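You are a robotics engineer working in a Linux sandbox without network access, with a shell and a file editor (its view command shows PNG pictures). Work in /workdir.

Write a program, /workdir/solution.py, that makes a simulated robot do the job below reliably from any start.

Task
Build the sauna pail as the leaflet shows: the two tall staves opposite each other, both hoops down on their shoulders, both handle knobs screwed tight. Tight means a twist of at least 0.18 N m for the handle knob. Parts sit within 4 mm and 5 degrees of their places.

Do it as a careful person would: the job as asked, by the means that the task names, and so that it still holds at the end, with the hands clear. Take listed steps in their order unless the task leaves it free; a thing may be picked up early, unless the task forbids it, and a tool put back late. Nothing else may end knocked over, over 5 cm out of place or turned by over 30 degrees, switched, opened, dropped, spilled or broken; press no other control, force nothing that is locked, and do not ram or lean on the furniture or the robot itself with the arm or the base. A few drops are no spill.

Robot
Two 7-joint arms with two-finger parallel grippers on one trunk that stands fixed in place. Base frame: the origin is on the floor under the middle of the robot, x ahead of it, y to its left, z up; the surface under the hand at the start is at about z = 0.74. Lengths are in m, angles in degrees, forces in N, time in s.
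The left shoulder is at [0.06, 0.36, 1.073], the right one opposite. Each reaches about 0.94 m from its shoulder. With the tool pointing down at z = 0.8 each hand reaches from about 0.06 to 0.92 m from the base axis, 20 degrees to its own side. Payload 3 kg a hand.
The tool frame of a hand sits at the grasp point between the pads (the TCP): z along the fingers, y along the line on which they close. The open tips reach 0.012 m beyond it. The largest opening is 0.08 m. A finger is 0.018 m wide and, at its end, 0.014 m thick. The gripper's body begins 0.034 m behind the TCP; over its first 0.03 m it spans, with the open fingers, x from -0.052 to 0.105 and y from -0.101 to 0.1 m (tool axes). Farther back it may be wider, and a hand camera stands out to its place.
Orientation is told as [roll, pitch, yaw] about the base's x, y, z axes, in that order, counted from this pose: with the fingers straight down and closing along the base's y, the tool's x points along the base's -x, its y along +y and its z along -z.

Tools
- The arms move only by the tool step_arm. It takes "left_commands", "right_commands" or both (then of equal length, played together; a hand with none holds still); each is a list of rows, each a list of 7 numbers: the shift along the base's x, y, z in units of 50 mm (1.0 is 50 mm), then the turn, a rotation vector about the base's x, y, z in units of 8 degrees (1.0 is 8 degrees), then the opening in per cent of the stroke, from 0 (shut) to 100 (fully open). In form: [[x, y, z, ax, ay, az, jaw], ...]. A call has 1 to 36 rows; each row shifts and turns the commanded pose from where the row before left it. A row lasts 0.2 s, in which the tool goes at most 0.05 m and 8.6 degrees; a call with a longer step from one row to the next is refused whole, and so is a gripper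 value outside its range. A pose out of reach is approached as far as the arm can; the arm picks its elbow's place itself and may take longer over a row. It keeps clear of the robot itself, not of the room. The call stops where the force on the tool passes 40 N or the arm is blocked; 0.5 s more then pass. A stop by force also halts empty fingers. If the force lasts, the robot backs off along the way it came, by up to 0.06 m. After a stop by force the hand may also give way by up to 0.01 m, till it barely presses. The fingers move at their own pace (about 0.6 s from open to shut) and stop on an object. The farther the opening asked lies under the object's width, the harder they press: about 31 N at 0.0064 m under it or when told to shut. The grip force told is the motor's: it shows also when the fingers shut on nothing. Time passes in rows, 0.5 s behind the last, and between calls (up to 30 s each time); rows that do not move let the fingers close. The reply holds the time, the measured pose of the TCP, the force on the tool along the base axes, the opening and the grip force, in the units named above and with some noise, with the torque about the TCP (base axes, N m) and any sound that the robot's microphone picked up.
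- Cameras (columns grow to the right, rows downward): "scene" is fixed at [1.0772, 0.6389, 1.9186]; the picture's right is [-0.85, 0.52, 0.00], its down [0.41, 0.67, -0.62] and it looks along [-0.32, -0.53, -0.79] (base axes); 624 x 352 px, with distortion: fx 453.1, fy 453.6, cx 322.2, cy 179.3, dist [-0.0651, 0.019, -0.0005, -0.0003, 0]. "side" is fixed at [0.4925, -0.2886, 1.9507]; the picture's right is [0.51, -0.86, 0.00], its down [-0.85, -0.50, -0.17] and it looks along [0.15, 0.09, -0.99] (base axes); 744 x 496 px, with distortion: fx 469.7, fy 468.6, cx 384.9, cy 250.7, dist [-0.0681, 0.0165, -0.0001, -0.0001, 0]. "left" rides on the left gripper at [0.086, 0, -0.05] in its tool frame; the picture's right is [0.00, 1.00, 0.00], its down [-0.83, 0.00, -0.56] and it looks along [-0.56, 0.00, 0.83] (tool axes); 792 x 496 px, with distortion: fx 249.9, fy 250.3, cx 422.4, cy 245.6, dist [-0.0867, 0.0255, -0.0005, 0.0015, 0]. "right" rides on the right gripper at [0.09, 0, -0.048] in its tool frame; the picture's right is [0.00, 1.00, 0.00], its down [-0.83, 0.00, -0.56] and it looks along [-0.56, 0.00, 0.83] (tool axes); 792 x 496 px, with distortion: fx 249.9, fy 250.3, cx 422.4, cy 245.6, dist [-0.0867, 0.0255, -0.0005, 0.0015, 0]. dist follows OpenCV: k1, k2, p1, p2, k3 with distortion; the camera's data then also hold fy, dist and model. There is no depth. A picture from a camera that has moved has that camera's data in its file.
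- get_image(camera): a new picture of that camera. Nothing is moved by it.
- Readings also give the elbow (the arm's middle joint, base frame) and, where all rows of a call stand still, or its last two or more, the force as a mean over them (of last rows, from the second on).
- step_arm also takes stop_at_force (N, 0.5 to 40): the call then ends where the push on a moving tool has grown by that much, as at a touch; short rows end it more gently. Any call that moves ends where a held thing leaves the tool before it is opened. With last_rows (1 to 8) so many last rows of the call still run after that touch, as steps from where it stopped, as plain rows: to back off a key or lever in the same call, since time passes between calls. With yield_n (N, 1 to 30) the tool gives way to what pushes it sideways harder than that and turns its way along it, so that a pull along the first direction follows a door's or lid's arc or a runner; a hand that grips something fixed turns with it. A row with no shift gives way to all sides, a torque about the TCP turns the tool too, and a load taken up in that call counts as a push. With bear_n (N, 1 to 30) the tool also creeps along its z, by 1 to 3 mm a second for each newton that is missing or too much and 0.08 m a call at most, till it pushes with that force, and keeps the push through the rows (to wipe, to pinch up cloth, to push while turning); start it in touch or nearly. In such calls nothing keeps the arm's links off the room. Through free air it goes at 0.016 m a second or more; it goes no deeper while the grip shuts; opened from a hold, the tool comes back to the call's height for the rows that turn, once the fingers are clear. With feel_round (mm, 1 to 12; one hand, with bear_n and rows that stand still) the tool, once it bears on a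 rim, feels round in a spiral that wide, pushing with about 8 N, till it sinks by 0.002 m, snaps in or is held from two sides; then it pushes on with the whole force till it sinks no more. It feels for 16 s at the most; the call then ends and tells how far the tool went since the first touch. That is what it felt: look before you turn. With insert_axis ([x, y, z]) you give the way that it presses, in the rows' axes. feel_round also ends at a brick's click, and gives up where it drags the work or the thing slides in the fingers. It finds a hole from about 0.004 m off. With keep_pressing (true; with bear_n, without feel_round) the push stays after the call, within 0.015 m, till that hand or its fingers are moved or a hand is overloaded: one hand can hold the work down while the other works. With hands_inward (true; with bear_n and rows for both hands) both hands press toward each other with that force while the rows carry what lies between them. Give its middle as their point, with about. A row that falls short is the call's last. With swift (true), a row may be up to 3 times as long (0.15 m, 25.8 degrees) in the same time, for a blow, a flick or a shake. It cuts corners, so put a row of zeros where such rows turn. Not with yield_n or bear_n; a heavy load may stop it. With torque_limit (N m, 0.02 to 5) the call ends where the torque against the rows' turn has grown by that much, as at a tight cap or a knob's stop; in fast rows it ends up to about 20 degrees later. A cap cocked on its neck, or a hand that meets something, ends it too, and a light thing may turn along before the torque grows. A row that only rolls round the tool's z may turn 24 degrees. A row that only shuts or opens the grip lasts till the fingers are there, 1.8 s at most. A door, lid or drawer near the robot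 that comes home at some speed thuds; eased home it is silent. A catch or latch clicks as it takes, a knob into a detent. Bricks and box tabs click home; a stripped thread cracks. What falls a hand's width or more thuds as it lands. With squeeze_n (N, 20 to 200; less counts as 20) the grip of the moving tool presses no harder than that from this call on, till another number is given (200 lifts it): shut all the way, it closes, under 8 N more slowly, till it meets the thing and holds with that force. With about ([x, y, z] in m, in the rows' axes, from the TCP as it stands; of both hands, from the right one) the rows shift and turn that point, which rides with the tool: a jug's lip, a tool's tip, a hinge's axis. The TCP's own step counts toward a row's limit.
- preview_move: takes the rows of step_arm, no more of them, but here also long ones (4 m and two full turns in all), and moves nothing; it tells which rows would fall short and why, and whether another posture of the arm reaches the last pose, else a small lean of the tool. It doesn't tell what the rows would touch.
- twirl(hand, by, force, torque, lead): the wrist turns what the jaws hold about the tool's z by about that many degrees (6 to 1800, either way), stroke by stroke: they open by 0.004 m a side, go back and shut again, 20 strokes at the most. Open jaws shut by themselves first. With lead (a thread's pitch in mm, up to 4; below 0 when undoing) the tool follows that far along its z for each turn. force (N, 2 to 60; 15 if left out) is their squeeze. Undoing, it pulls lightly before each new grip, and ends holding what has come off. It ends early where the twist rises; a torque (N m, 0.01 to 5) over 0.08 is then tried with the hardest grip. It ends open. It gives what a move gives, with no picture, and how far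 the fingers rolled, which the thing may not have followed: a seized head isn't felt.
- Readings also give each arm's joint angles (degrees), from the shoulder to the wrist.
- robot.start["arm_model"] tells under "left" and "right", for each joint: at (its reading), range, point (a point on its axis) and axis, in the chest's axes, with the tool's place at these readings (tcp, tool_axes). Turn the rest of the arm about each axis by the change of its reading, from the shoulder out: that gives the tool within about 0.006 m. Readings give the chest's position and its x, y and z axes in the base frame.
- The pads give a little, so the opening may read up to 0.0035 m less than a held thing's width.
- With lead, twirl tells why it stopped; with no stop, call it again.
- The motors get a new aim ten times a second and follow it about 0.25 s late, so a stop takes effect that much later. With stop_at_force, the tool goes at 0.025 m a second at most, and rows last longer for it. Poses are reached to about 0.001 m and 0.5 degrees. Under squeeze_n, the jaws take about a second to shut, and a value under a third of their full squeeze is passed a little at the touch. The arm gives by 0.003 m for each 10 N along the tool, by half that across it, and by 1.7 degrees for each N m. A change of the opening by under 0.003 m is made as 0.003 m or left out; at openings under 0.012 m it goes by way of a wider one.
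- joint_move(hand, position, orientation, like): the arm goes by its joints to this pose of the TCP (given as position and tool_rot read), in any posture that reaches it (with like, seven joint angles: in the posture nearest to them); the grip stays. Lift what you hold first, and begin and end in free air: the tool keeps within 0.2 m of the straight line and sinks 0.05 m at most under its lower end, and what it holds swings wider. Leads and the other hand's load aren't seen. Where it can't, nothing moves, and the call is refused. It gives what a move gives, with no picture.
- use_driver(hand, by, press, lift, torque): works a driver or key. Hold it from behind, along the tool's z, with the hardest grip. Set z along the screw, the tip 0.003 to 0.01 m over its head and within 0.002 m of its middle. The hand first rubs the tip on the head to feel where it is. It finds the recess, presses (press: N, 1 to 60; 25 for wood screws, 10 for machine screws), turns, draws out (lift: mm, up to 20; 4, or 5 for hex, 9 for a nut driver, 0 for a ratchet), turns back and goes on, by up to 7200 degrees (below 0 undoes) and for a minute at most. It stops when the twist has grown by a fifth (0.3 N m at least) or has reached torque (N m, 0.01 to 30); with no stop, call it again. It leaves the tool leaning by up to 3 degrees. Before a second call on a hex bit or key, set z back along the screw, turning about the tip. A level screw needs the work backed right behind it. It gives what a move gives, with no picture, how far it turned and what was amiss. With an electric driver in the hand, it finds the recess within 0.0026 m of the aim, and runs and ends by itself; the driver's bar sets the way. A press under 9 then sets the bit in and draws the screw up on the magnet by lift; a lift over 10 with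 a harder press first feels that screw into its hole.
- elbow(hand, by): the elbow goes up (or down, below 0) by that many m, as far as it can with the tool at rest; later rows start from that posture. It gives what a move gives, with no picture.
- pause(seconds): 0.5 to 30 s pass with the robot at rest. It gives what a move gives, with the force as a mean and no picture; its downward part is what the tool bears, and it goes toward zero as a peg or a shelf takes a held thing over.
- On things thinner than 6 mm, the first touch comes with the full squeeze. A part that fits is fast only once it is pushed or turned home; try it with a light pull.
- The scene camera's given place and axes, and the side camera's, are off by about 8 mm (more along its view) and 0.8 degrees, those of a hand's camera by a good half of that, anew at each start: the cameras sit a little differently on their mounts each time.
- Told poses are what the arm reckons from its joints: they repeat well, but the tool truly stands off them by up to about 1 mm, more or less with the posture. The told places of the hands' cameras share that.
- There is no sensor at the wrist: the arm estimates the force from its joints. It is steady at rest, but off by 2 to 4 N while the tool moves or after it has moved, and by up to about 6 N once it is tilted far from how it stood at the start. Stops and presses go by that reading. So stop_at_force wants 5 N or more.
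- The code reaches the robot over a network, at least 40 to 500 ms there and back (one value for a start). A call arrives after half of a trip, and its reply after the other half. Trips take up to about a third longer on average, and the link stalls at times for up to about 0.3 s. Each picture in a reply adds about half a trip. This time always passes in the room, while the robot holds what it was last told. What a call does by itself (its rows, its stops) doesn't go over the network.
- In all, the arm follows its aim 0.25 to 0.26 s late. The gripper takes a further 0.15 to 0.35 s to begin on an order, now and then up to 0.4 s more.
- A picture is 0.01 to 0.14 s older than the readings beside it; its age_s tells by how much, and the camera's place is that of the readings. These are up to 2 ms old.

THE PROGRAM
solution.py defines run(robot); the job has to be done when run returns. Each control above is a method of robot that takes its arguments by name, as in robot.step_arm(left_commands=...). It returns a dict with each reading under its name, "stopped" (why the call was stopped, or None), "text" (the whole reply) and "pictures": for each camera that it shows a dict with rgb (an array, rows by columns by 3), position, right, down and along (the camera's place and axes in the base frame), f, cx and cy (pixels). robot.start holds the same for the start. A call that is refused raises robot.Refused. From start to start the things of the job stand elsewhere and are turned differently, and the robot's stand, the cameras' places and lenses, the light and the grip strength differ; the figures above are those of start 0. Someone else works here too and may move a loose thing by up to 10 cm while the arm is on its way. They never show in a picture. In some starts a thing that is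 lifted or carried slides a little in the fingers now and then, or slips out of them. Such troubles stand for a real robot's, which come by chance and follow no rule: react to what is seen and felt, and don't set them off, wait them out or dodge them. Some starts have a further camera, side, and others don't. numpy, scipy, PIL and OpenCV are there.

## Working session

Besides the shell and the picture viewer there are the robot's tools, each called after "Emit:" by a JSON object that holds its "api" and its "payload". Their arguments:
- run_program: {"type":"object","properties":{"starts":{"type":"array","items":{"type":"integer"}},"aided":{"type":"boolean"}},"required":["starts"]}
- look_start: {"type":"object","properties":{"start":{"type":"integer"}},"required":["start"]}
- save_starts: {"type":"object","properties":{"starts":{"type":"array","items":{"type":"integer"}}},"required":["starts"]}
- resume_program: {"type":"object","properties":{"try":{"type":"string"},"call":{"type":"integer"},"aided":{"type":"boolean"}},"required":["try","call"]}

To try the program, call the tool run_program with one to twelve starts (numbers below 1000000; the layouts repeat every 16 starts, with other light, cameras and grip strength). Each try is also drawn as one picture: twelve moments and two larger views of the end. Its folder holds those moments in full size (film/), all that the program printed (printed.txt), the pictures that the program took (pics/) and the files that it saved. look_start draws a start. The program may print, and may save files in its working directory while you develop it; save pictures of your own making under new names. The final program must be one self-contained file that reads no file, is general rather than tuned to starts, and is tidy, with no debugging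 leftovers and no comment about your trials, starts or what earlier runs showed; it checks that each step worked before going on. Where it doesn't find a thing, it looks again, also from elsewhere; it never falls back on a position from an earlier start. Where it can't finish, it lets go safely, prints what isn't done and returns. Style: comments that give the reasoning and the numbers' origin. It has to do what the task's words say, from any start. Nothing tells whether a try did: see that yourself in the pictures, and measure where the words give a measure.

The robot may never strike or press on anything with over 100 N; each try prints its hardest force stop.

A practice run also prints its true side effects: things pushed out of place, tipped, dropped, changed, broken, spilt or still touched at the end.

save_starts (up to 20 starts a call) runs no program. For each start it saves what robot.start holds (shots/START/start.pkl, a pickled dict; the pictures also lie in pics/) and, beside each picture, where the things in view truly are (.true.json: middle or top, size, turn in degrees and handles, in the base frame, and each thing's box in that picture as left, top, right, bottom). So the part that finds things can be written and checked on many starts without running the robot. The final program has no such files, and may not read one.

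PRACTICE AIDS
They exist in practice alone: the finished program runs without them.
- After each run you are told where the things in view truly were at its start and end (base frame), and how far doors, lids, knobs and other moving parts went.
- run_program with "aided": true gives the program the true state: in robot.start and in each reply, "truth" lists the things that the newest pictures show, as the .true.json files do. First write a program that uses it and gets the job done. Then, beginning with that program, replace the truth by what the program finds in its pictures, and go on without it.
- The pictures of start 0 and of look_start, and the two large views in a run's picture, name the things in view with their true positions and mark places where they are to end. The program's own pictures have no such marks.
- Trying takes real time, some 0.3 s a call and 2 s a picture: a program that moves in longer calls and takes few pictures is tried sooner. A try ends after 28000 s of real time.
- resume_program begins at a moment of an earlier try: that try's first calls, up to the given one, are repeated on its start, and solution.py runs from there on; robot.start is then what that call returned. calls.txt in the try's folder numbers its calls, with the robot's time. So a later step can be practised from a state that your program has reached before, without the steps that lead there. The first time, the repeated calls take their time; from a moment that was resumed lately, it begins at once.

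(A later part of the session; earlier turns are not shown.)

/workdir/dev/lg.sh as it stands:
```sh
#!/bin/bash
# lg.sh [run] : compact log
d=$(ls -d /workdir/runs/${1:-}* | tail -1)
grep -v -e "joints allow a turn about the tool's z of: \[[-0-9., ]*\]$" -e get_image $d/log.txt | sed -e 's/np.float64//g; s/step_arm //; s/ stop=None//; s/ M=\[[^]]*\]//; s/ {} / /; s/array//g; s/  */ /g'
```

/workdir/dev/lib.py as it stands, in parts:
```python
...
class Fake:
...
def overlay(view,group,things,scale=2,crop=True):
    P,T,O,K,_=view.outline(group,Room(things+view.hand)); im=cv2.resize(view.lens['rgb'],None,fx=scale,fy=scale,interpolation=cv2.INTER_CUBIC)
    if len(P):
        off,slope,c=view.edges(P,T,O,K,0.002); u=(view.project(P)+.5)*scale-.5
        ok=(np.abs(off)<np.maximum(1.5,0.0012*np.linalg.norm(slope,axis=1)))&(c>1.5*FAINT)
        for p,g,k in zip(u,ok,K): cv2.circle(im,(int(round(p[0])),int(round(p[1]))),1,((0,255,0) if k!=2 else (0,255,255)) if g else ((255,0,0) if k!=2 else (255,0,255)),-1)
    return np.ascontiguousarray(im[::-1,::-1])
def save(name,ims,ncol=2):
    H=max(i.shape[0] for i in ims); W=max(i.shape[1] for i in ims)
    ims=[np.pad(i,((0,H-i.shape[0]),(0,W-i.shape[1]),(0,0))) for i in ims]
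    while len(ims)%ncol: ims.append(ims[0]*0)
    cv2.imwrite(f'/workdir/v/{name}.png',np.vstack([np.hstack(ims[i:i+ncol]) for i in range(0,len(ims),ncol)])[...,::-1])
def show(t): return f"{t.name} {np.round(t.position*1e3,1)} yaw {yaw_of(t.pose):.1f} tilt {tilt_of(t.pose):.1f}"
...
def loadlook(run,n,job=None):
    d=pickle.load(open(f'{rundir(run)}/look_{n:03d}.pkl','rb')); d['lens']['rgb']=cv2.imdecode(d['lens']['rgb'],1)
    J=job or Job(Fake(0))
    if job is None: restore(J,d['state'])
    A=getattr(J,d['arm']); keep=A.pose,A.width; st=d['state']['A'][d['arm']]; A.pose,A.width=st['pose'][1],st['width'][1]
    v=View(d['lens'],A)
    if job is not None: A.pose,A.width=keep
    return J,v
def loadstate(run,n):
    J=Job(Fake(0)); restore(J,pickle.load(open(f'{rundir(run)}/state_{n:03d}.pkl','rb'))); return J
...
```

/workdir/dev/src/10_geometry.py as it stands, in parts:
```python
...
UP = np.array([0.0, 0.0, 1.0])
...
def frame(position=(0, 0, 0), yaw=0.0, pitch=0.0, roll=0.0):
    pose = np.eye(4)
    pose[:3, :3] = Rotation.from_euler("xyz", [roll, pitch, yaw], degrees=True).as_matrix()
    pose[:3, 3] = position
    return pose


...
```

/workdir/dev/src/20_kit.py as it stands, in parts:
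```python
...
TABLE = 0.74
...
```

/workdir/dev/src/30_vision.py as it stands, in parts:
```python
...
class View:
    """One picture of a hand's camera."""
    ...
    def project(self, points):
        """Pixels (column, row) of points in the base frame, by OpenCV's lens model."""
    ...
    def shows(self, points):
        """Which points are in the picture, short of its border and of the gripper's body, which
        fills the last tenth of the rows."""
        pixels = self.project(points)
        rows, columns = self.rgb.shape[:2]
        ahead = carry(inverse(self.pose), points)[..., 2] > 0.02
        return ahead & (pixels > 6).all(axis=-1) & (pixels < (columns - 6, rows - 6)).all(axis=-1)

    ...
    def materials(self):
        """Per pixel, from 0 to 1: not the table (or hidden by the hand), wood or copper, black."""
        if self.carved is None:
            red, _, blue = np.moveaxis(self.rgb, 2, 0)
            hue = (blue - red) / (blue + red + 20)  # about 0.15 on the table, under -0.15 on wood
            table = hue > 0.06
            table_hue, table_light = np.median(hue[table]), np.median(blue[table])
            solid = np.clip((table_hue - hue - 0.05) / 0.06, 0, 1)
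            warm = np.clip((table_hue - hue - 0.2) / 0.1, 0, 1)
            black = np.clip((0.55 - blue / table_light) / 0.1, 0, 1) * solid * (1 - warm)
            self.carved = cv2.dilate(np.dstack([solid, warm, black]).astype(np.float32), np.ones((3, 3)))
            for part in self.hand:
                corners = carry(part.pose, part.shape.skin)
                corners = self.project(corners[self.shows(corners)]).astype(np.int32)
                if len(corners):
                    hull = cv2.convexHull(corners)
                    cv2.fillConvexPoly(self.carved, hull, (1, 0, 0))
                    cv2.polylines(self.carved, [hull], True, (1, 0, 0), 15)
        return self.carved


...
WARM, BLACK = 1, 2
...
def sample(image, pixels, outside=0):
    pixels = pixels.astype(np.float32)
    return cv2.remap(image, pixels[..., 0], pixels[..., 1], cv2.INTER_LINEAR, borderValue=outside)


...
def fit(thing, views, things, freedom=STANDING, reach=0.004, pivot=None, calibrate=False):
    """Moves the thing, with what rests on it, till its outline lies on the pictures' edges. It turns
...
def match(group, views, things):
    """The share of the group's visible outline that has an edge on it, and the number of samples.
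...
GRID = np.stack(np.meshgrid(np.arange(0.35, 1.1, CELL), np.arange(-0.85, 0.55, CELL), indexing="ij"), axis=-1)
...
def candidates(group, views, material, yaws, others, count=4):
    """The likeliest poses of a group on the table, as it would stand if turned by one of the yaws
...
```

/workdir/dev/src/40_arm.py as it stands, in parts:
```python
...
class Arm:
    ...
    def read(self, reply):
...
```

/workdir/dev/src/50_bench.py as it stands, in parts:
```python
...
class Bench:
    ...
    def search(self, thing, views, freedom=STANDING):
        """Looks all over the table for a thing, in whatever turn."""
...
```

```bash
cd /workdir; ls -la --time-style=full-iso runs/009_*/log.txt | cut -c30-; dev/lg.sh 009_start4 | tail -12 | cut -c1-230;  dev/lg.sh 009_start7 | tail -10 | cut -c1-230; for k in 1 4 5 6 7 13; do grep -e search -e mount runs/009_start$k/log.txt; echo; done
```

```text
 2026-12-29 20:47:22.182453259 +0000 runs/009_start1/log.txt
 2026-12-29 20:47:45.129448422 +0000 runs/009_start13/log.txt
 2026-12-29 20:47:35.855882419 +0000 runs/009_start4/log.txt
 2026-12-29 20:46:41.872497405 +0000 runs/009_start5/log.txt
 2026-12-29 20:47:42.582207960 +0000 runs/009_start6/log.txt
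 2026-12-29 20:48:00.506789001 +0000 runs/009_start7/log.txt
 > arrived [ 1.5 -0.2 0.2] [ 0.2 0.1 -0.1] posture (90, 1, (0.621), ([ 0.33, -0.29, 1.25])) elbow [ 0.31 -0.23 1.24]
 > mount right [ 3.1 -2.8 -3.3] [-0.2 -0.2 0. ] pail [ 783.2 -208.7 740.5] yaw -13.7 tilt 0.1
 > STATE 18 bring_near 
#19 t=51.9 right rows=12 p=[0.7642, -0.2135, 0.8017] r=[0.2, -0.3, 11.5] F=[0.6, 0.4, 0.3] w=0.0799 g=0.0 q=[6, 50, 8, 84, -8, 46, 4]
 > arrived [-0.5 -0.8 -1.2] [-0.2 -0.3 0.3] posture (0, 0, (0.634), ([ 0.35, -0.3 , 1.21])) elbow [ 0.35 -0.32 1.21]
#20 t=54.4 right rows=9 {'stop_at_force': 8} p=[0.7632, -0.2128, 0.7811] r=[0.2, 0.0, 12.1] F=[-0.7, 1.0, 0.5] w=0.0799 g=0.0 q=[6, 53, 8, 83, -8, 45, 4] stop=stopped in row 9 (right hand): the force on the tool changed by as much
 right joints allow a turn about the tool's z of: [140.0, -230.0] | stopped in row 9 (right hand): the force on the tool changed by as much as was asked; the commanded pose now lies on the row's line, as far along as the tool got
#21 t=57.0 right rows=10 {'bear_n': 10} p=[0.7232, -0.221, 0.7808] r=[0.4, -0.2, 11.9] F=[3.4, 0.4, 8.9] w=0.0799 g=0.0 q=[5, 46, 8, 95, -8, 39, 5]
#22 t=59.8 right rows=11 p=[0.7202, -0.2209, 0.8743] r=[-0.1, 0.3, 11.9] F=[-1.0, 0.4, -0.8] w=0.0799 g=0.0 q=[4, 36, 9, 97, -7, 48, 4]
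 > track pail FAILED 0.02 n=374 moved [0. 0. 0.] [ 0. 0. -0.] -> pail [ 740.3 -217.6 740.5] yaw -13.7 tilt 0.1
 > search True 1.00 n=339 pail [ 801.5 -162.7 740.7] yaw -12.3 tilt 0.1
 > STATE 23 end
 > mount right [ 3.3 3.4 -5.3] [ 0. -0.2 0.4] pail [ 774.2 -186. 739.9] yaw 14.2 tilt 0.1
 > STATE 18 bring_near 
#19 t=56.9 right rows=12 p=[0.7553, -0.1907, 0.7995] r=[-0.2, -0.2, 13.7] F=[0.9, -1.8, -1.1] w=0.0801 g=0.1 q=[9, 50, 6, 85, -7, 46, 4]
 > arrived [-0.6 -0.1 0.4] [ 0.2 -0.2 -0. ] posture (0, 0, (0.631), ([ 0.35, -0.29, 1.21])) elbow [ 0.35 -0.31 1.21]
#20 t=59.5 right rows=8 {'stop_at_force': 8} p=[0.7554, -0.1904, 0.7799] r=[0.0, 0.2, 13.6] F=[-0.8, -1.8, 1.5] w=0.0801 g=0.0 q=[9, 52, 6, 83, -7, 45, 4] stop=stopped in row 8 (right hand): the force on the tool changed by as muc
 right joints allow a turn about the tool's z of: [140.0, -230.0] | stopped in row 8 (right hand): the force on the tool changed by as much as was asked; the commanded pose now lies on the row's line, as far along as the tool got
#21 t=62.0 right rows=9 {'bear_n': 10} p=[0.7182, -0.1996, 0.78] r=[0.0, -0.1, 13.7] F=[1.8, 0.7, 10.5] w=0.0801 g=0.1 q=[8, 46, 6, 95, -7, 39, 4]
#22 t=64.9 right rows=11 p=[0.7153, -0.2006, 0.8734] r=[0.0, -0.1, 13.7] F=[-1.3, -2.9, -1.4] w=0.0801 g=0.0 q=[7, 36, 7, 98, -6, 47, 4]
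 > track pail ok 1.00 n=374 moved [ 1.9 -0.4 0.1] [-0. -0. 0.1] -> pail [ 737.1 -195.5 740. ] yaw 14.3 tilt 0.0
 > STATE 23 end
  > search True 1.00 n=374 pail [ 730.4 -208.5  740.1] yaw 10.9 tilt 0.3
  > search True 0.87 n=1150 rack [598.7 108.  740.3] yaw -176.5 tilt 0.1
  > search True 0.96 n=338 liner [ 632.8 -618.2  739.6] yaw 0.1 tilt 0.2
  > search True 0.97 n=732 wide hoop [867.2 104.9 740.6] yaw 124.8 tilt 0.0
  > search True 0.98 n=660 narrow hoop [ 811.3 -450.9  740.6] yaw 90.0 tilt 0.0
  > search True 0.99 n=592 handle bar [ 571.7 -182.3  738.8] yaw 96.7 tilt 0.0
  > search True 1.00 n=232 knob [ 663.7 -364.7  738.6] yaw 52.1 tilt 0.0
  > search True 1.00 n=173 knob [ 678.1 -442.6  738.3] yaw 1.6 tilt 0.0
  > mount right [-1.8  2.3 -2. ] [ 0.4  0.2 -0.2] pail [ 726.6 -208.3  740.6] yaw 11.1 tilt 0.2

  > search True 1.00 n=374 pail [ 784.9 -210.6  740. ] yaw -13.6 tilt 0.2
  > search True 0.84 n=1258 rack [634.2 100.8 740.1] yaw 179.5 tilt 0.1
  > search True 0.94 n=389 liner [ 620.  -553.8  740.1] yaw -1.5 tilt 0.1
  > search True 0.97 n=672 wide hoop [809.   86.7 740.8] yaw 84.9 tilt 0.0
  > search True 0.98 n=657 narrow hoop [ 826.7 -453.5  740.3] yaw 89.2 tilt 0.0
  > search True 1.00 n=592 handle bar [ 573.3 -198.1  739.3] yaw 91.9 tilt 0.0
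  > search True 1.00 n=220 knob [ 635.5 -372.5  738.3] yaw 15.7 tilt 0.0
  > search True 0.99 n=223 knob [ 569.6 -358.2  738. ] yaw 15.9 tilt 0.0
  > mount right [ 3.1 -2.8 -3.3] [-0.2 -0.2  0. ] pail [ 783.2 -208.7  740.5] yaw -13.7 tilt 0.1
  > search True 1.00 n=339 pail [ 801.5 -162.7  740.7] yaw -12.3 tilt 0.1

  > search True 1.00 n=374 pail [ 774.  -225.6  739.6] yaw 3.1 tilt 0.3
  > search True 0.90 n=1096 rack [617.2 127.6 740.2] yaw 173.9 tilt 0.1
  > search False 0.07 n=154 liner [  0.   0. 740.] yaw 0.0 tilt 0.0

  > search True 1.00 n=374 pail [ 734.4 -186.9  733.8] yaw -7.5 tilt 0.5
  > search True 0.86 n=1220 rack [620.6 114.1 740.2] yaw -175.5 tilt 0.1
  > search True 0.88 n=373 liner [ 628.5 -585.4  740.1] yaw 2.6 tilt 0.1
  > search True 0.98 n=755 wide hoop [899.3  94.1 740.9] yaw 95.8 tilt 0.1
  > search True 0.98 n=652 narrow hoop [ 812.  -467.1  740.7] yaw 90.3 tilt 0.0
  > search True 1.00 n=592 handle bar [ 561.7 -218.6  739.3] yaw 87.5 tilt 0.0
  > search True 0.99 n=172 knob [ 684.  -430.3  738.6] yaw 17.1 tilt 0.0
  > search True 0.99 n=177 knob [ 582.7 -410.1  738.3] yaw 23.5 tilt 0.0
  > mount right [-4.5 -3.  -6.4] [-0.6  0.5 -0.1] pail [ 731.3 -187.2  741.7] yaw -7.1 tilt 0.1

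  > search True 1.00 n=374 pail [ 772.5 -187.3  733.5] yaw 14.7 tilt 0.0
  > search True 0.83 n=1140 rack [618.4 121.  740.5] yaw 176.5 tilt 0.1
  > search True 0.77 n=394 liner [ 611.7 -550.3  741.4] yaw -2.8 tilt 0.0
  > search True 0.96 n=767 wide hoop [852.3  84.3 740.4] yaw 74.0 tilt 0.1
  > search True 0.95 n=656 narrow hoop [ 814.8 -454.   740.6] yaw 80.2 tilt 0.0
  > search True 0.95 n=592 handle bar [ 572.6 -224.4  739.9] yaw 103.6 tilt 0.0
  > search True 0.99 n=224 knob [ 574.5 -368.4  739.1] yaw -1.2 tilt 0.0
  > search True 0.96 n=174 knob [ 627.6 -417.4  738.9] yaw 32.4 tilt 0.0
  > mount right [ 3.3  3.4 -5.3] [ 0.  -0.2  0.4] pail [ 774.2 -186.   739.9] yaw 14.2 tilt 0.1

  > search True 1.00 n=374 pail [ 754.2 -197.2  747.6] yaw -10.7 tilt 0.2
  > search True 0.88 n=1073 rack [597.2 120.8 740.1] yaw -178.4 tilt 0.0
  > search True 0.92 n=372 liner [ 626.4 -590.9  740.3] yaw -0.5 tilt 0.1
  > search True 0.98 n=758 wide hoop [889.8  89.1 741.4] yaw 64.4 tilt 0.0
  > search True 0.99 n=643 narrow hoop [ 827.3 -498.7  740.2] yaw 88.1 tilt 0.1
  > search True 1.00 n=592 handle bar [ 577.6 -219.1  739.3] yaw 76.9 tilt 0.0
  > search True 1.00 n=190 knob [ 664.1 -371.9  738.2] yaw 4.8 tilt 0.0
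  > search True 0.99 n=175 knob [ 613.8 -453.1  737.9] yaw -7.4 tilt 0.0
  > mount right [-0.1 -0.5  8.7] [-0.1 -0.  -0.1] pail [ 759.3 -197.3  740. ] yaw -10.6 tilt 0.0
```

View /workdir/runs/009_start4/film.png

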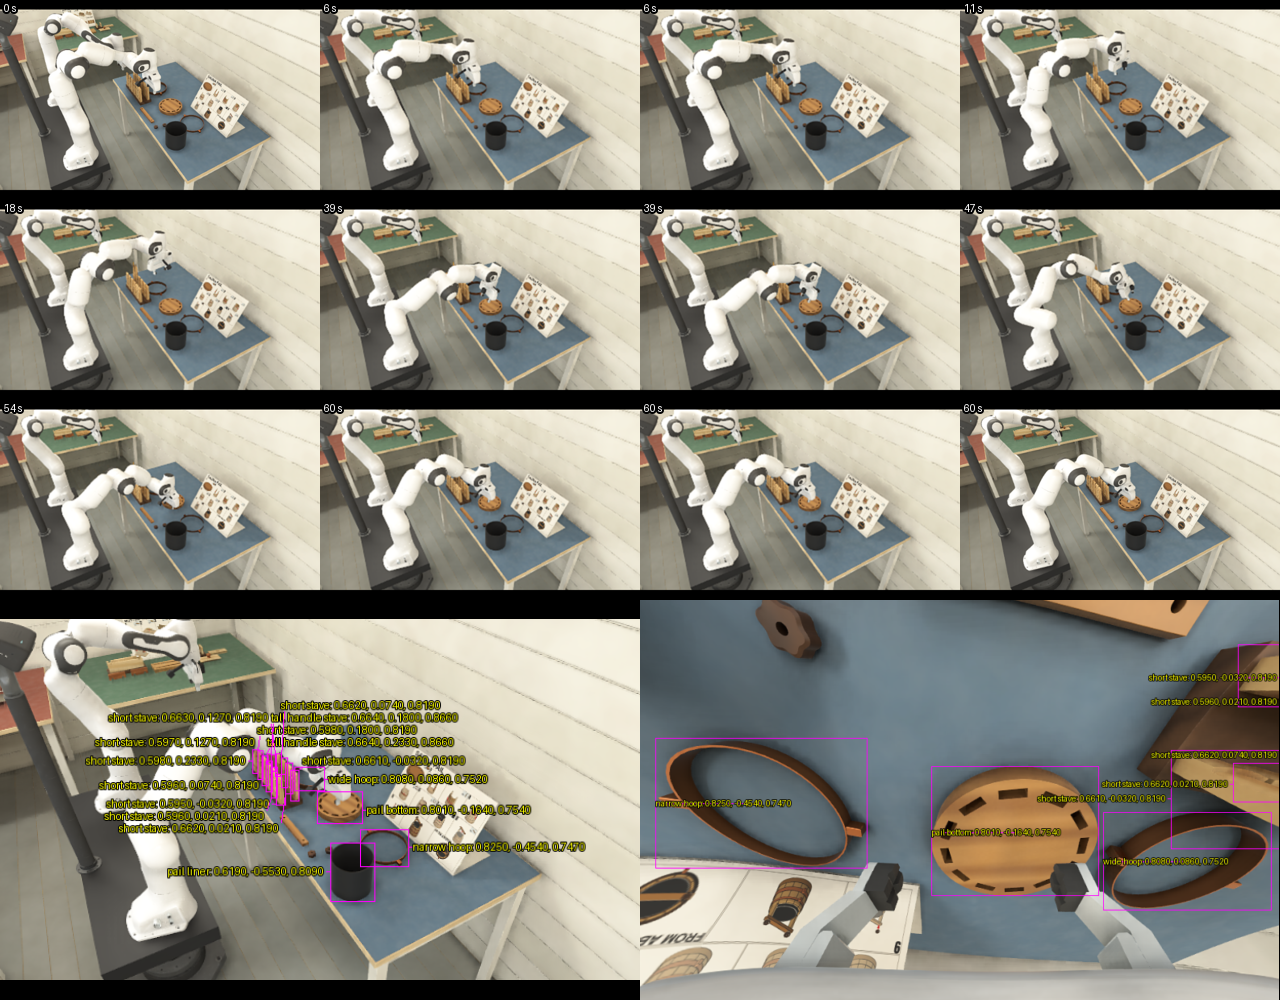

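```bash
cd /workdir && sed -i "s|def rundir(n): .*|def rundir(n): return glob.glob(f'/workdir/runs/{int(n):03d}_*')[0] if isinstance(n,int) else f'/workdir/runs/{n[0]:03d}_start{n[1]}'|" dev/lib.py && cat > /tmp/a.py <<'E'
exec(open('dev/lib.py').read())
ims=[]
for run in ((9,5),(9,7)):
  J=loadstate(run,11 if run[1]==5 else 18); V=[loadlook(run,n,J)[1] for n in (5,7,9,11)]
  for v in V[:2]:
    ims.append(v.lens['rgb'][::-1,::-1]); ims.append((v.materials()*255).astype(np.uint8)[::-1,::-1])
  others=[J.pail,J.rack]+J.staves; L=J.liner
  for p in candidates([L],V,BLACK,[0],others):
    L.pose=p; fit(L,V,others+[L],reach=.008); print(np.round(p[:3,3],3),show(L),match([L],V,others+[L]))
    if len(ims)%4==0 and p is not None: ims+= [overlay(v,[L],others+[L],1) for v in V]; break
save('a',ims,4)
E
python /tmp/a.py
```

```text
[0.854 0.028 0.74 ] liner [850.1  18.6 739.5] yaw 3.3 tilt 0.0 (np.float64(0.10737111205794632), np.float64(586.75))
[ 0.614 -0.552  0.741] liner [ 612.1 -549.9  741.6] yaw -0.2 tilt 0.1 (np.float64(0.7918552036199095), np.float64(386.75))
```

View /workdir/v/a.png

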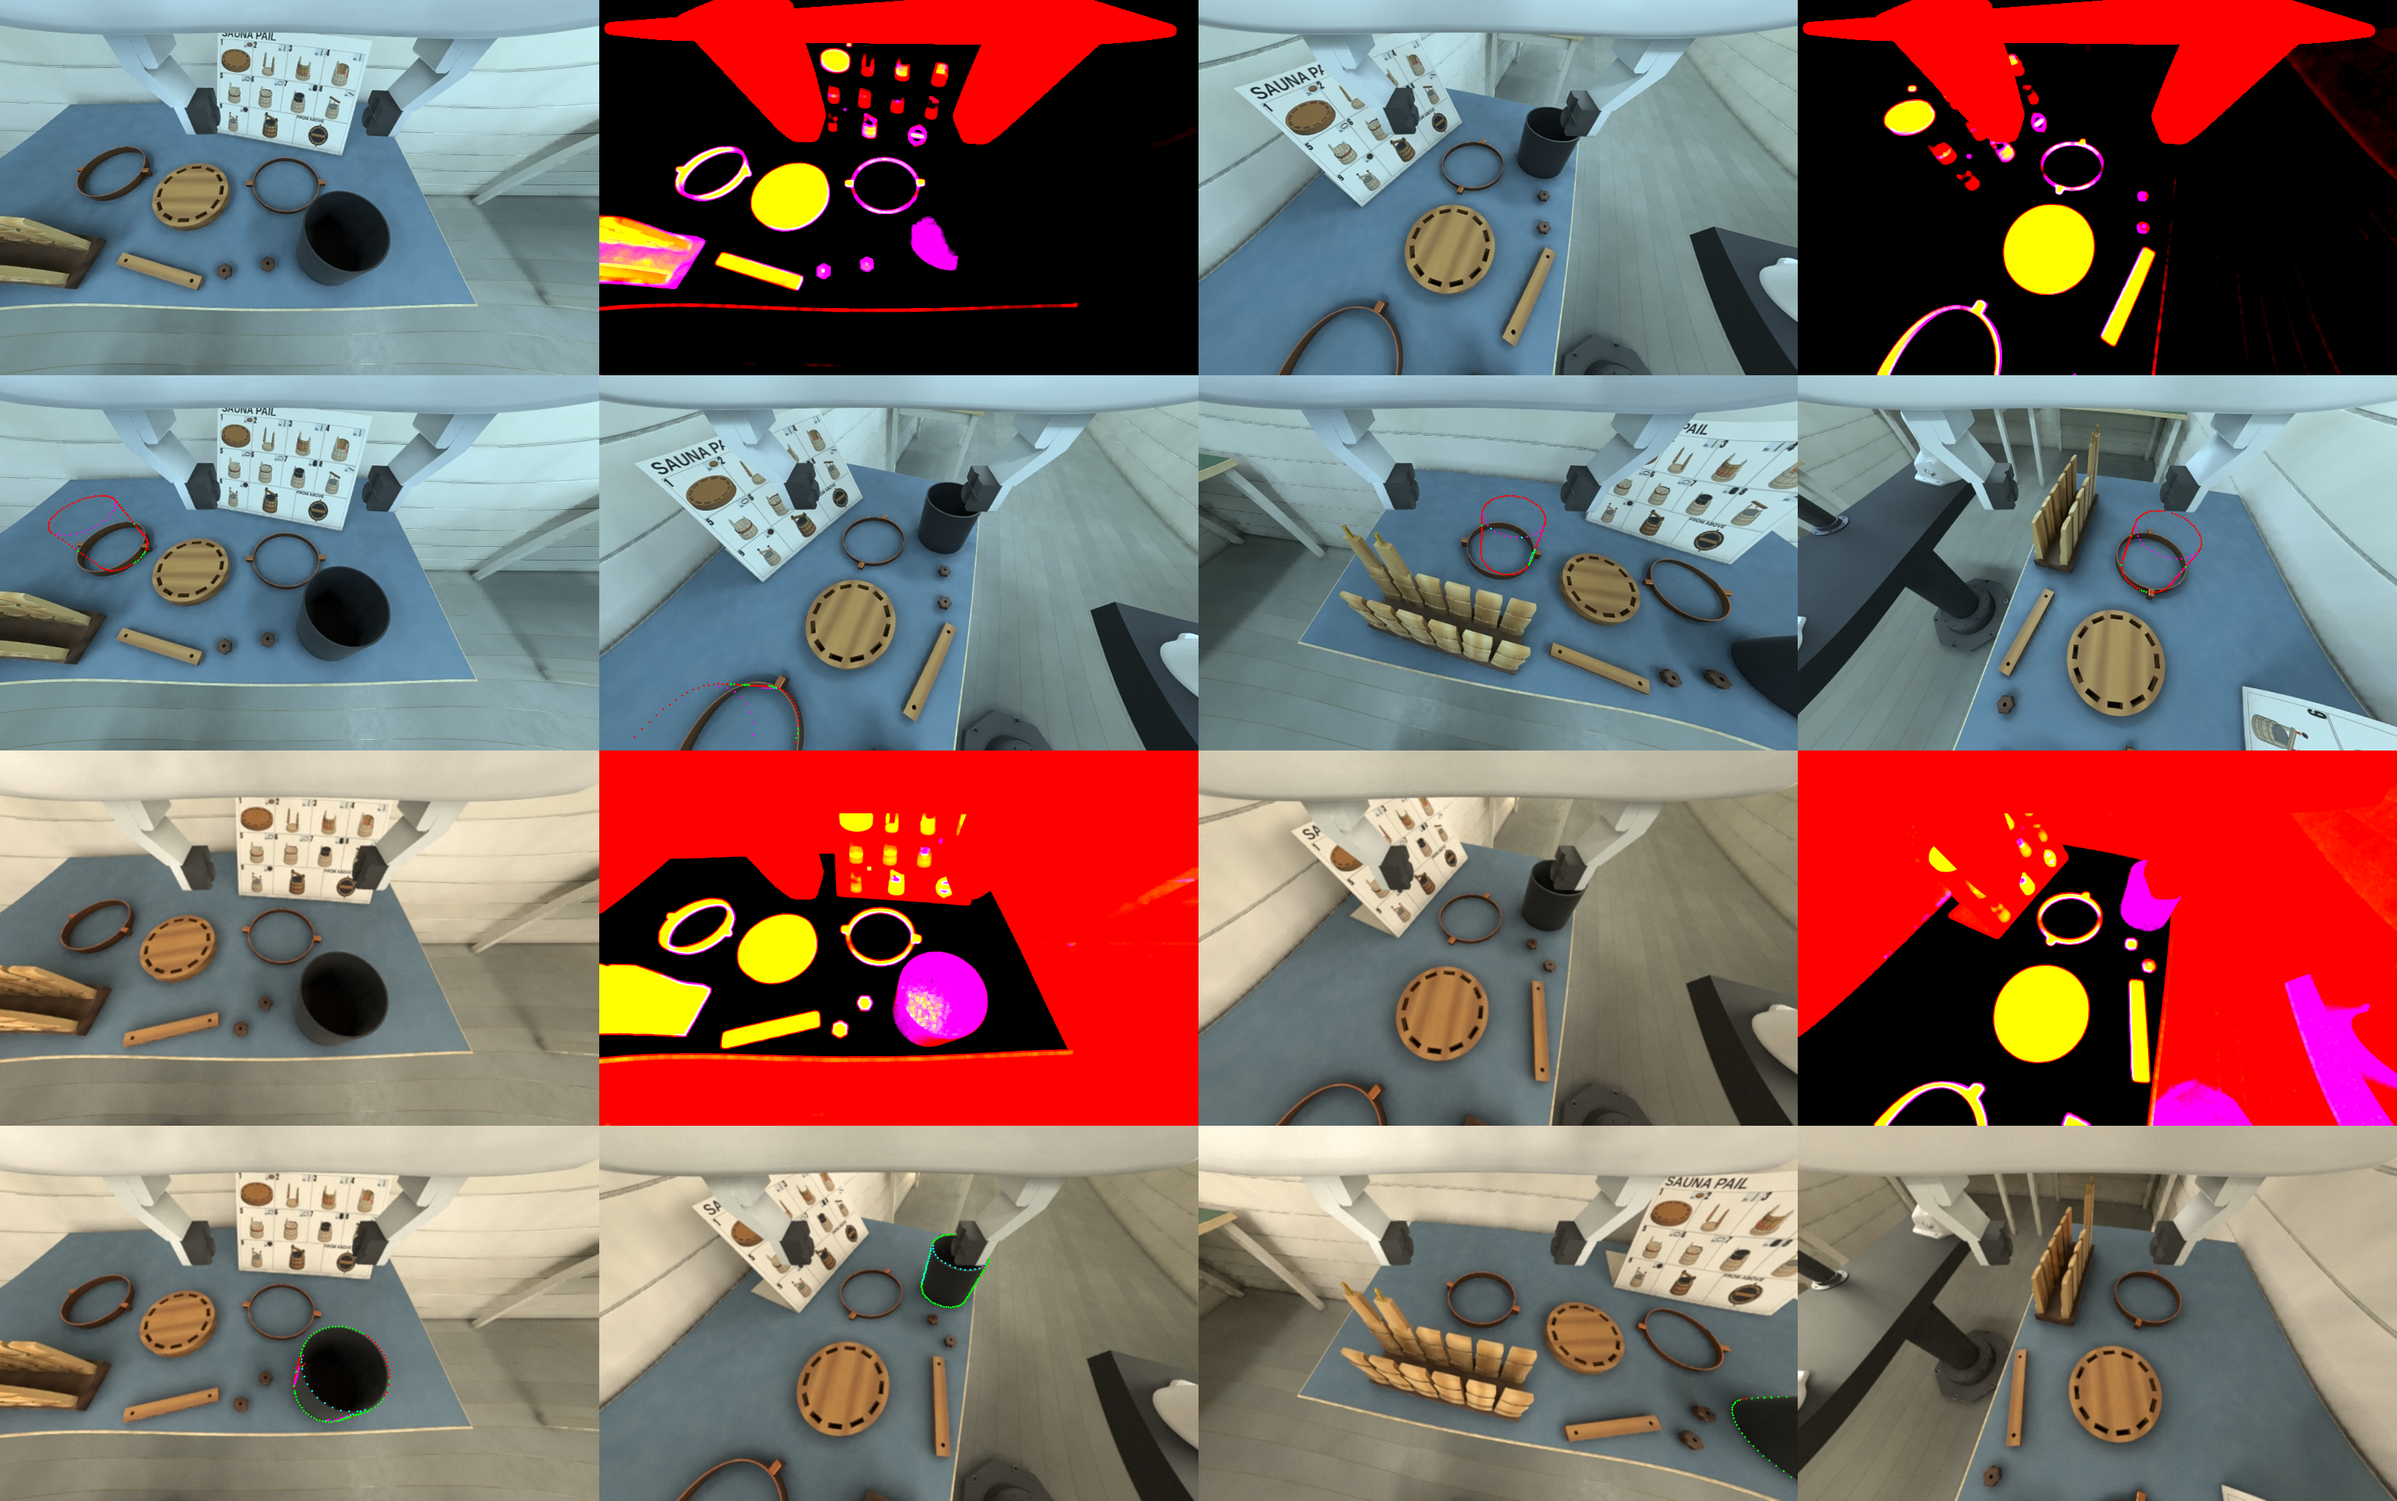

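```bash
cd /workdir && cat > /tmp/a.py <<'E'
exec(open('dev/lib.py').read())
for k in range(16):
    R=Fake(k); o=[]
    for n in ('left','right'):
        A=Arm(R,n); p=R.start['pictures'][n]; v=View(p,A); rgb=v.rgb
        w=np.median(rgb[-25:,250:-250].reshape(-1,3),axis=0); b=rgb*w.mean()/w
        G=np.dstack([GRID,np.full(GRID.shape[:2],TABLE)])[100:320:4,80:600:4].reshape(-1,3); G=G[v.shows(G)]
        c=sample(b,v.project(G)[None])[0]; hue=(c[:,2]-c[:,0])/(c[:,2]+c[:,0]+20); H=(b[...,2]-b[...,0])/(b[...,2]+b[...,0]+20)
        t=c[hue>0.05]
        o.append(f'{w.round()} table {np.median(t,axis=0).round()} hue {np.percentile(hue[hue>.05],[10,50,90]).round(2)} all>.06: {np.median(H[H>.06]):.2f} room {np.median(H[abs(H)<.09]):.2f}')
    print(k,' | '.join(o))
E
python /tmp/a.py
```

```text
0 [172. 165. 153.] table [112. 134. 156.] hue [0.13 0.15 0.16] all>.06: 0.15 room -0.02 | [156. 153. 143.] table [ 80.  96. 110.] hue [0.12 0.14 0.16] all>.06: 0.14 room -0.01
1 [173. 179. 166.] table [ 85. 100. 117.] hue [0.12 0.16 0.17] all>.06: 0.16 room 0.01 | [255. 254. 236.] table [ 93. 110. 126.] hue [0.12 0.14 0.15] all>.06: 0.14 room 0.00
2 [167. 182. 180.] table [ 98. 116. 134.] hue [0.12 0.14 0.16] all>.06: 0.15 room -0.01 | [206. 195. 179.] table [ 89. 106. 122.] hue [0.12 0.14 0.15] all>.06: 0.14 room -0.01
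3 [188. 181. 175.] table [104. 118. 126.] hue [0.07 0.09 0.1 ] all>.06: 0.09 room -0.05 | [201. 189. 165.] table [ 92. 109. 129.] hue [0.13 0.15 0.17] all>.06: 0.16 room 0.02
4 [175. 172. 166.] table [103. 121. 136.] hue [0.11 0.13 0.14] all>.06: 0.13 room -0.02 | [186. 191. 184.] table [ 97. 114. 128.] hue [0.11 0.12 0.14] all>.06: 0.13 room -0.02
5 [139. 135. 127.] table [ 89. 103. 114.] hue [0.09 0.12 0.13] all>.06: 0.12 room -0.04 | [169. 204. 220.] table [ 98. 116. 130.] hue [0.09 0.13 0.14] all>.06: 0.13 room -0.02
6 [218. 210. 195.] table [ 98. 115. 128.] hue [0.09 0.12 0.14] all>.06: 0.12 room -0.03 | [203. 200. 198.] table [ 86. 102. 114.] hue [0.1  0.13 0.14] all>.06: 0.13 room -0.03
7 [193. 183. 162.] table [ 84. 100. 119.] hue [0.12 0.16 0.18] all>.06: 0.16 room 0.01 | [209. 199. 178.] table [ 84. 100. 114.] hue [0.11 0.14 0.15] all>.06: 0.14 room -0.01
8 [195. 195. 189.] table [114. 134. 149.] hue [0.1  0.12 0.14] all>.06: 0.13 room -0.03 | [223. 221. 210.] table [110. 129. 144.] hue [0.1  0.13 0.14] all>.06: 0.13 room -0.02
9 [201. 193. 170.] table [ 98. 118. 143.] hue [0.13 0.17 0.18] all>.06: 0.17 room 0.01 | [162. 158. 148.] table [ 90. 109. 127.] hue [0.13 0.15 0.16] all>.06: 0.15 room -0.01
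10 [206. 198. 175.] table [ 93. 111. 133.] hue [0.12 0.16 0.17] all>.06: 0.16 room 0.01 | [221. 222. 213.] table [ 97. 112. 124.] hue [0.09 0.11 0.13] all>.06: 0.12 room -0.03
11 [179. 178. 166.] table [ 78.  92. 105.] hue [0.11 0.13 0.15] all>.06: 0.14 room -0.02 | [187. 191. 170.] table [ 70.  85. 102.] hue [0.13 0.17 0.18] all>.06: 0.17 room 0.01
12 [198. 196. 186.] table [114. 135. 150.] hue [0.11 0.13 0.14] all>.06: 0.13 room -0.03 | [228. 224. 216.] table [107. 127. 143.] hue [0.11 0.13 0.14] all>.06: 0.13 room -0.02
13 [203. 202. 200.] table [ 96. 110. 119.] hue [0.07 0.1  0.11] all>.06: 0.10 room -0.04 | [200. 200. 196.] table [ 85. 101. 118.] hue [0.11 0.14 0.16] all>.06: 0.15 room 0.01
14 [247. 241. 219.] table [118. 140. 167.] hue [0.13 0.16 0.18] all>.06: 0.16 room 0.01 | [176. 170. 160.] table [ 99. 117. 131.] hue [0.11 0.13 0.14] all>.06: 0.13 room -0.02
15 [199. 196. 174.] table [ 93. 112. 136.] hue [0.14 0.17 0.19] all>.06: 0.17 room 0.01 | [177. 176. 159.] table [ 84. 101. 123.] hue [0.1  0.17 0.19] all>.06: 0.17 room 0.02
```

```bash
cd /workdir && python - <<'E'
p='dev/src/30_vision.py'; s=open(p).read()
a=s.index("            red, _, blue = np.moveaxis(self.rgb, 2, 0)"); b=s.index("            self.carved = cv2.dilate")
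s=s[:a]+'''            # The table is the bluest thing at its height; its colour takes out the camera's cast.
            spots = np.dstack([GRID, np.full(GRID.shape[:2], TABLE)])[::8, ::8]
            red, _, blue = sample(self.rgb, self.project(spots))[self.shows(spots)].T + 5
            ratio = np.percentile(blue / red, 80)
            light = np.median(blue[blue / red > 0.95 * ratio])
            red, blue = self.rgb[..., 0] * ratio / 1.36, self.rgb[..., 2]
            hue = (blue - red) / (blue + red + 20)  # 0.14 on the table, 0 on grey, under -0.15 on wood
            solid, warm = np.clip((0.08 - hue) / 0.05, 0, 1), np.clip((-0.06 - hue) / 0.1, 0, 1)
            black = np.clip((0.6 - blue / light) / 0.1, 0, 1) * solid * (1 - warm)
'''+s[b:]
open(p,'w').write(s)
E
cat > /tmp/a.py <<'E'
exec(open('dev/lib.py').read())
ims=[]
for run in ((9,5),(9,7),(9,1),(9,13)):
  J=loadstate(run,11 if run[1]==5 else 18); V=[loadlook(run,n,J)[1] for n in (5,7,9,11)]
  for v in V: ims.append(cv2.resize((v.materials()*255).astype(np.uint8)[::-1,::-1],None,fx=.6,fy=.6))
  J.things=[J.pail,J.rack]+J.staves
  for t in [J.liner,J.wide,J.narrow,J.bar]+J.knobs:
    t.pose=frame(TABLE*UP); c=time.time(); ok=J.search(t,V); J.things.append(t); print(ok,show(t),round(J.match(t,V),2),round(time.time()-c,1))
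save('a',ims,4)
E
python /tmp/a.py
```

```text
True liner [ 633.6 -553.9  740.2] yaw -2.0 tilt 0.1 0.97 0.7
True wide hoop [853.7  36.8 741.4] yaw 87.6 tilt 0.0 0.99 2.6
True narrow hoop [ 817.2 -463.1  740.8] yaw 91.2 tilt 0.1 0.98 2.7
True handle bar [ 588.  -191.9  739.5] yaw 77.1 tilt 0.0 1.0 2.3
True knob [ 589.5 -333.6  738.4] yaw 5.5 tilt 0.0 0.99 1.2
True knob [ 604.8 -421.3  738.2] yaw 7.6 tilt 0.0 0.98 1.2
True liner [ 612.1 -550.   740.7] yaw -1.1 tilt 0.1 0.83 1.1
True wide hoop [852.1  84.6 740.7] yaw 74.1 tilt 0.1 0.95 2.8
True narrow hoop [ 815.2 -453.8  740.6] yaw 80.2 tilt 0.0 0.95 2.8
True handle bar [ 572.7 -224.4  740. ] yaw 103.6 tilt 0.0 0.95 2.5
True knob [ 574.8 -368.3  739.2] yaw -0.9 tilt 0.0 0.99 1.2
True knob [ 627.9 -417.3  738.9] yaw -22.8 tilt 0.0 0.96 1.3
True liner [ 632.1 -618.4  740.2] yaw -0.3 tilt 0.1 0.94 1.0
True wide hoop [867.3 105.1 741.4] yaw 124.9 tilt 0.1 0.98 2.8
True narrow hoop [ 810.9 -451.3  741.2] yaw 89.9 tilt 0.0 0.97 2.8
True handle bar [ 571.4 -182.2  739.2] yaw 96.7 tilt 0.1 1.0 2.4
True knob [ 663.5 -365.2  738.9] yaw -7.7 tilt 0.0 1.0 1.3
True knob [ 677.5 -442.8  739. ] yaw 60.9 tilt 0.0 1.0 1.3
True liner [ 626.7 -590.7  739.9] yaw -0.6 tilt 0.1 0.91 1.1
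True wide hoop [889.7  89.6 740.9] yaw 64.5 tilt 0.1 0.98 2.9
True narrow hoop [ 827.3 -498.2  740.5] yaw 88.1 tilt 0.1 0.99 2.9
True handle bar [ 577.7 -219.1  739.7] yaw 76.9 tilt 0.0 1.0 2.4
True knob [ 664.2 -371.6  738.6] yaw 4.7 tilt 0.0 1.0 1.3
True knob [ 614.  -452.9  738.4] yaw -7.2 tilt 0.0 0.99 1.2
```

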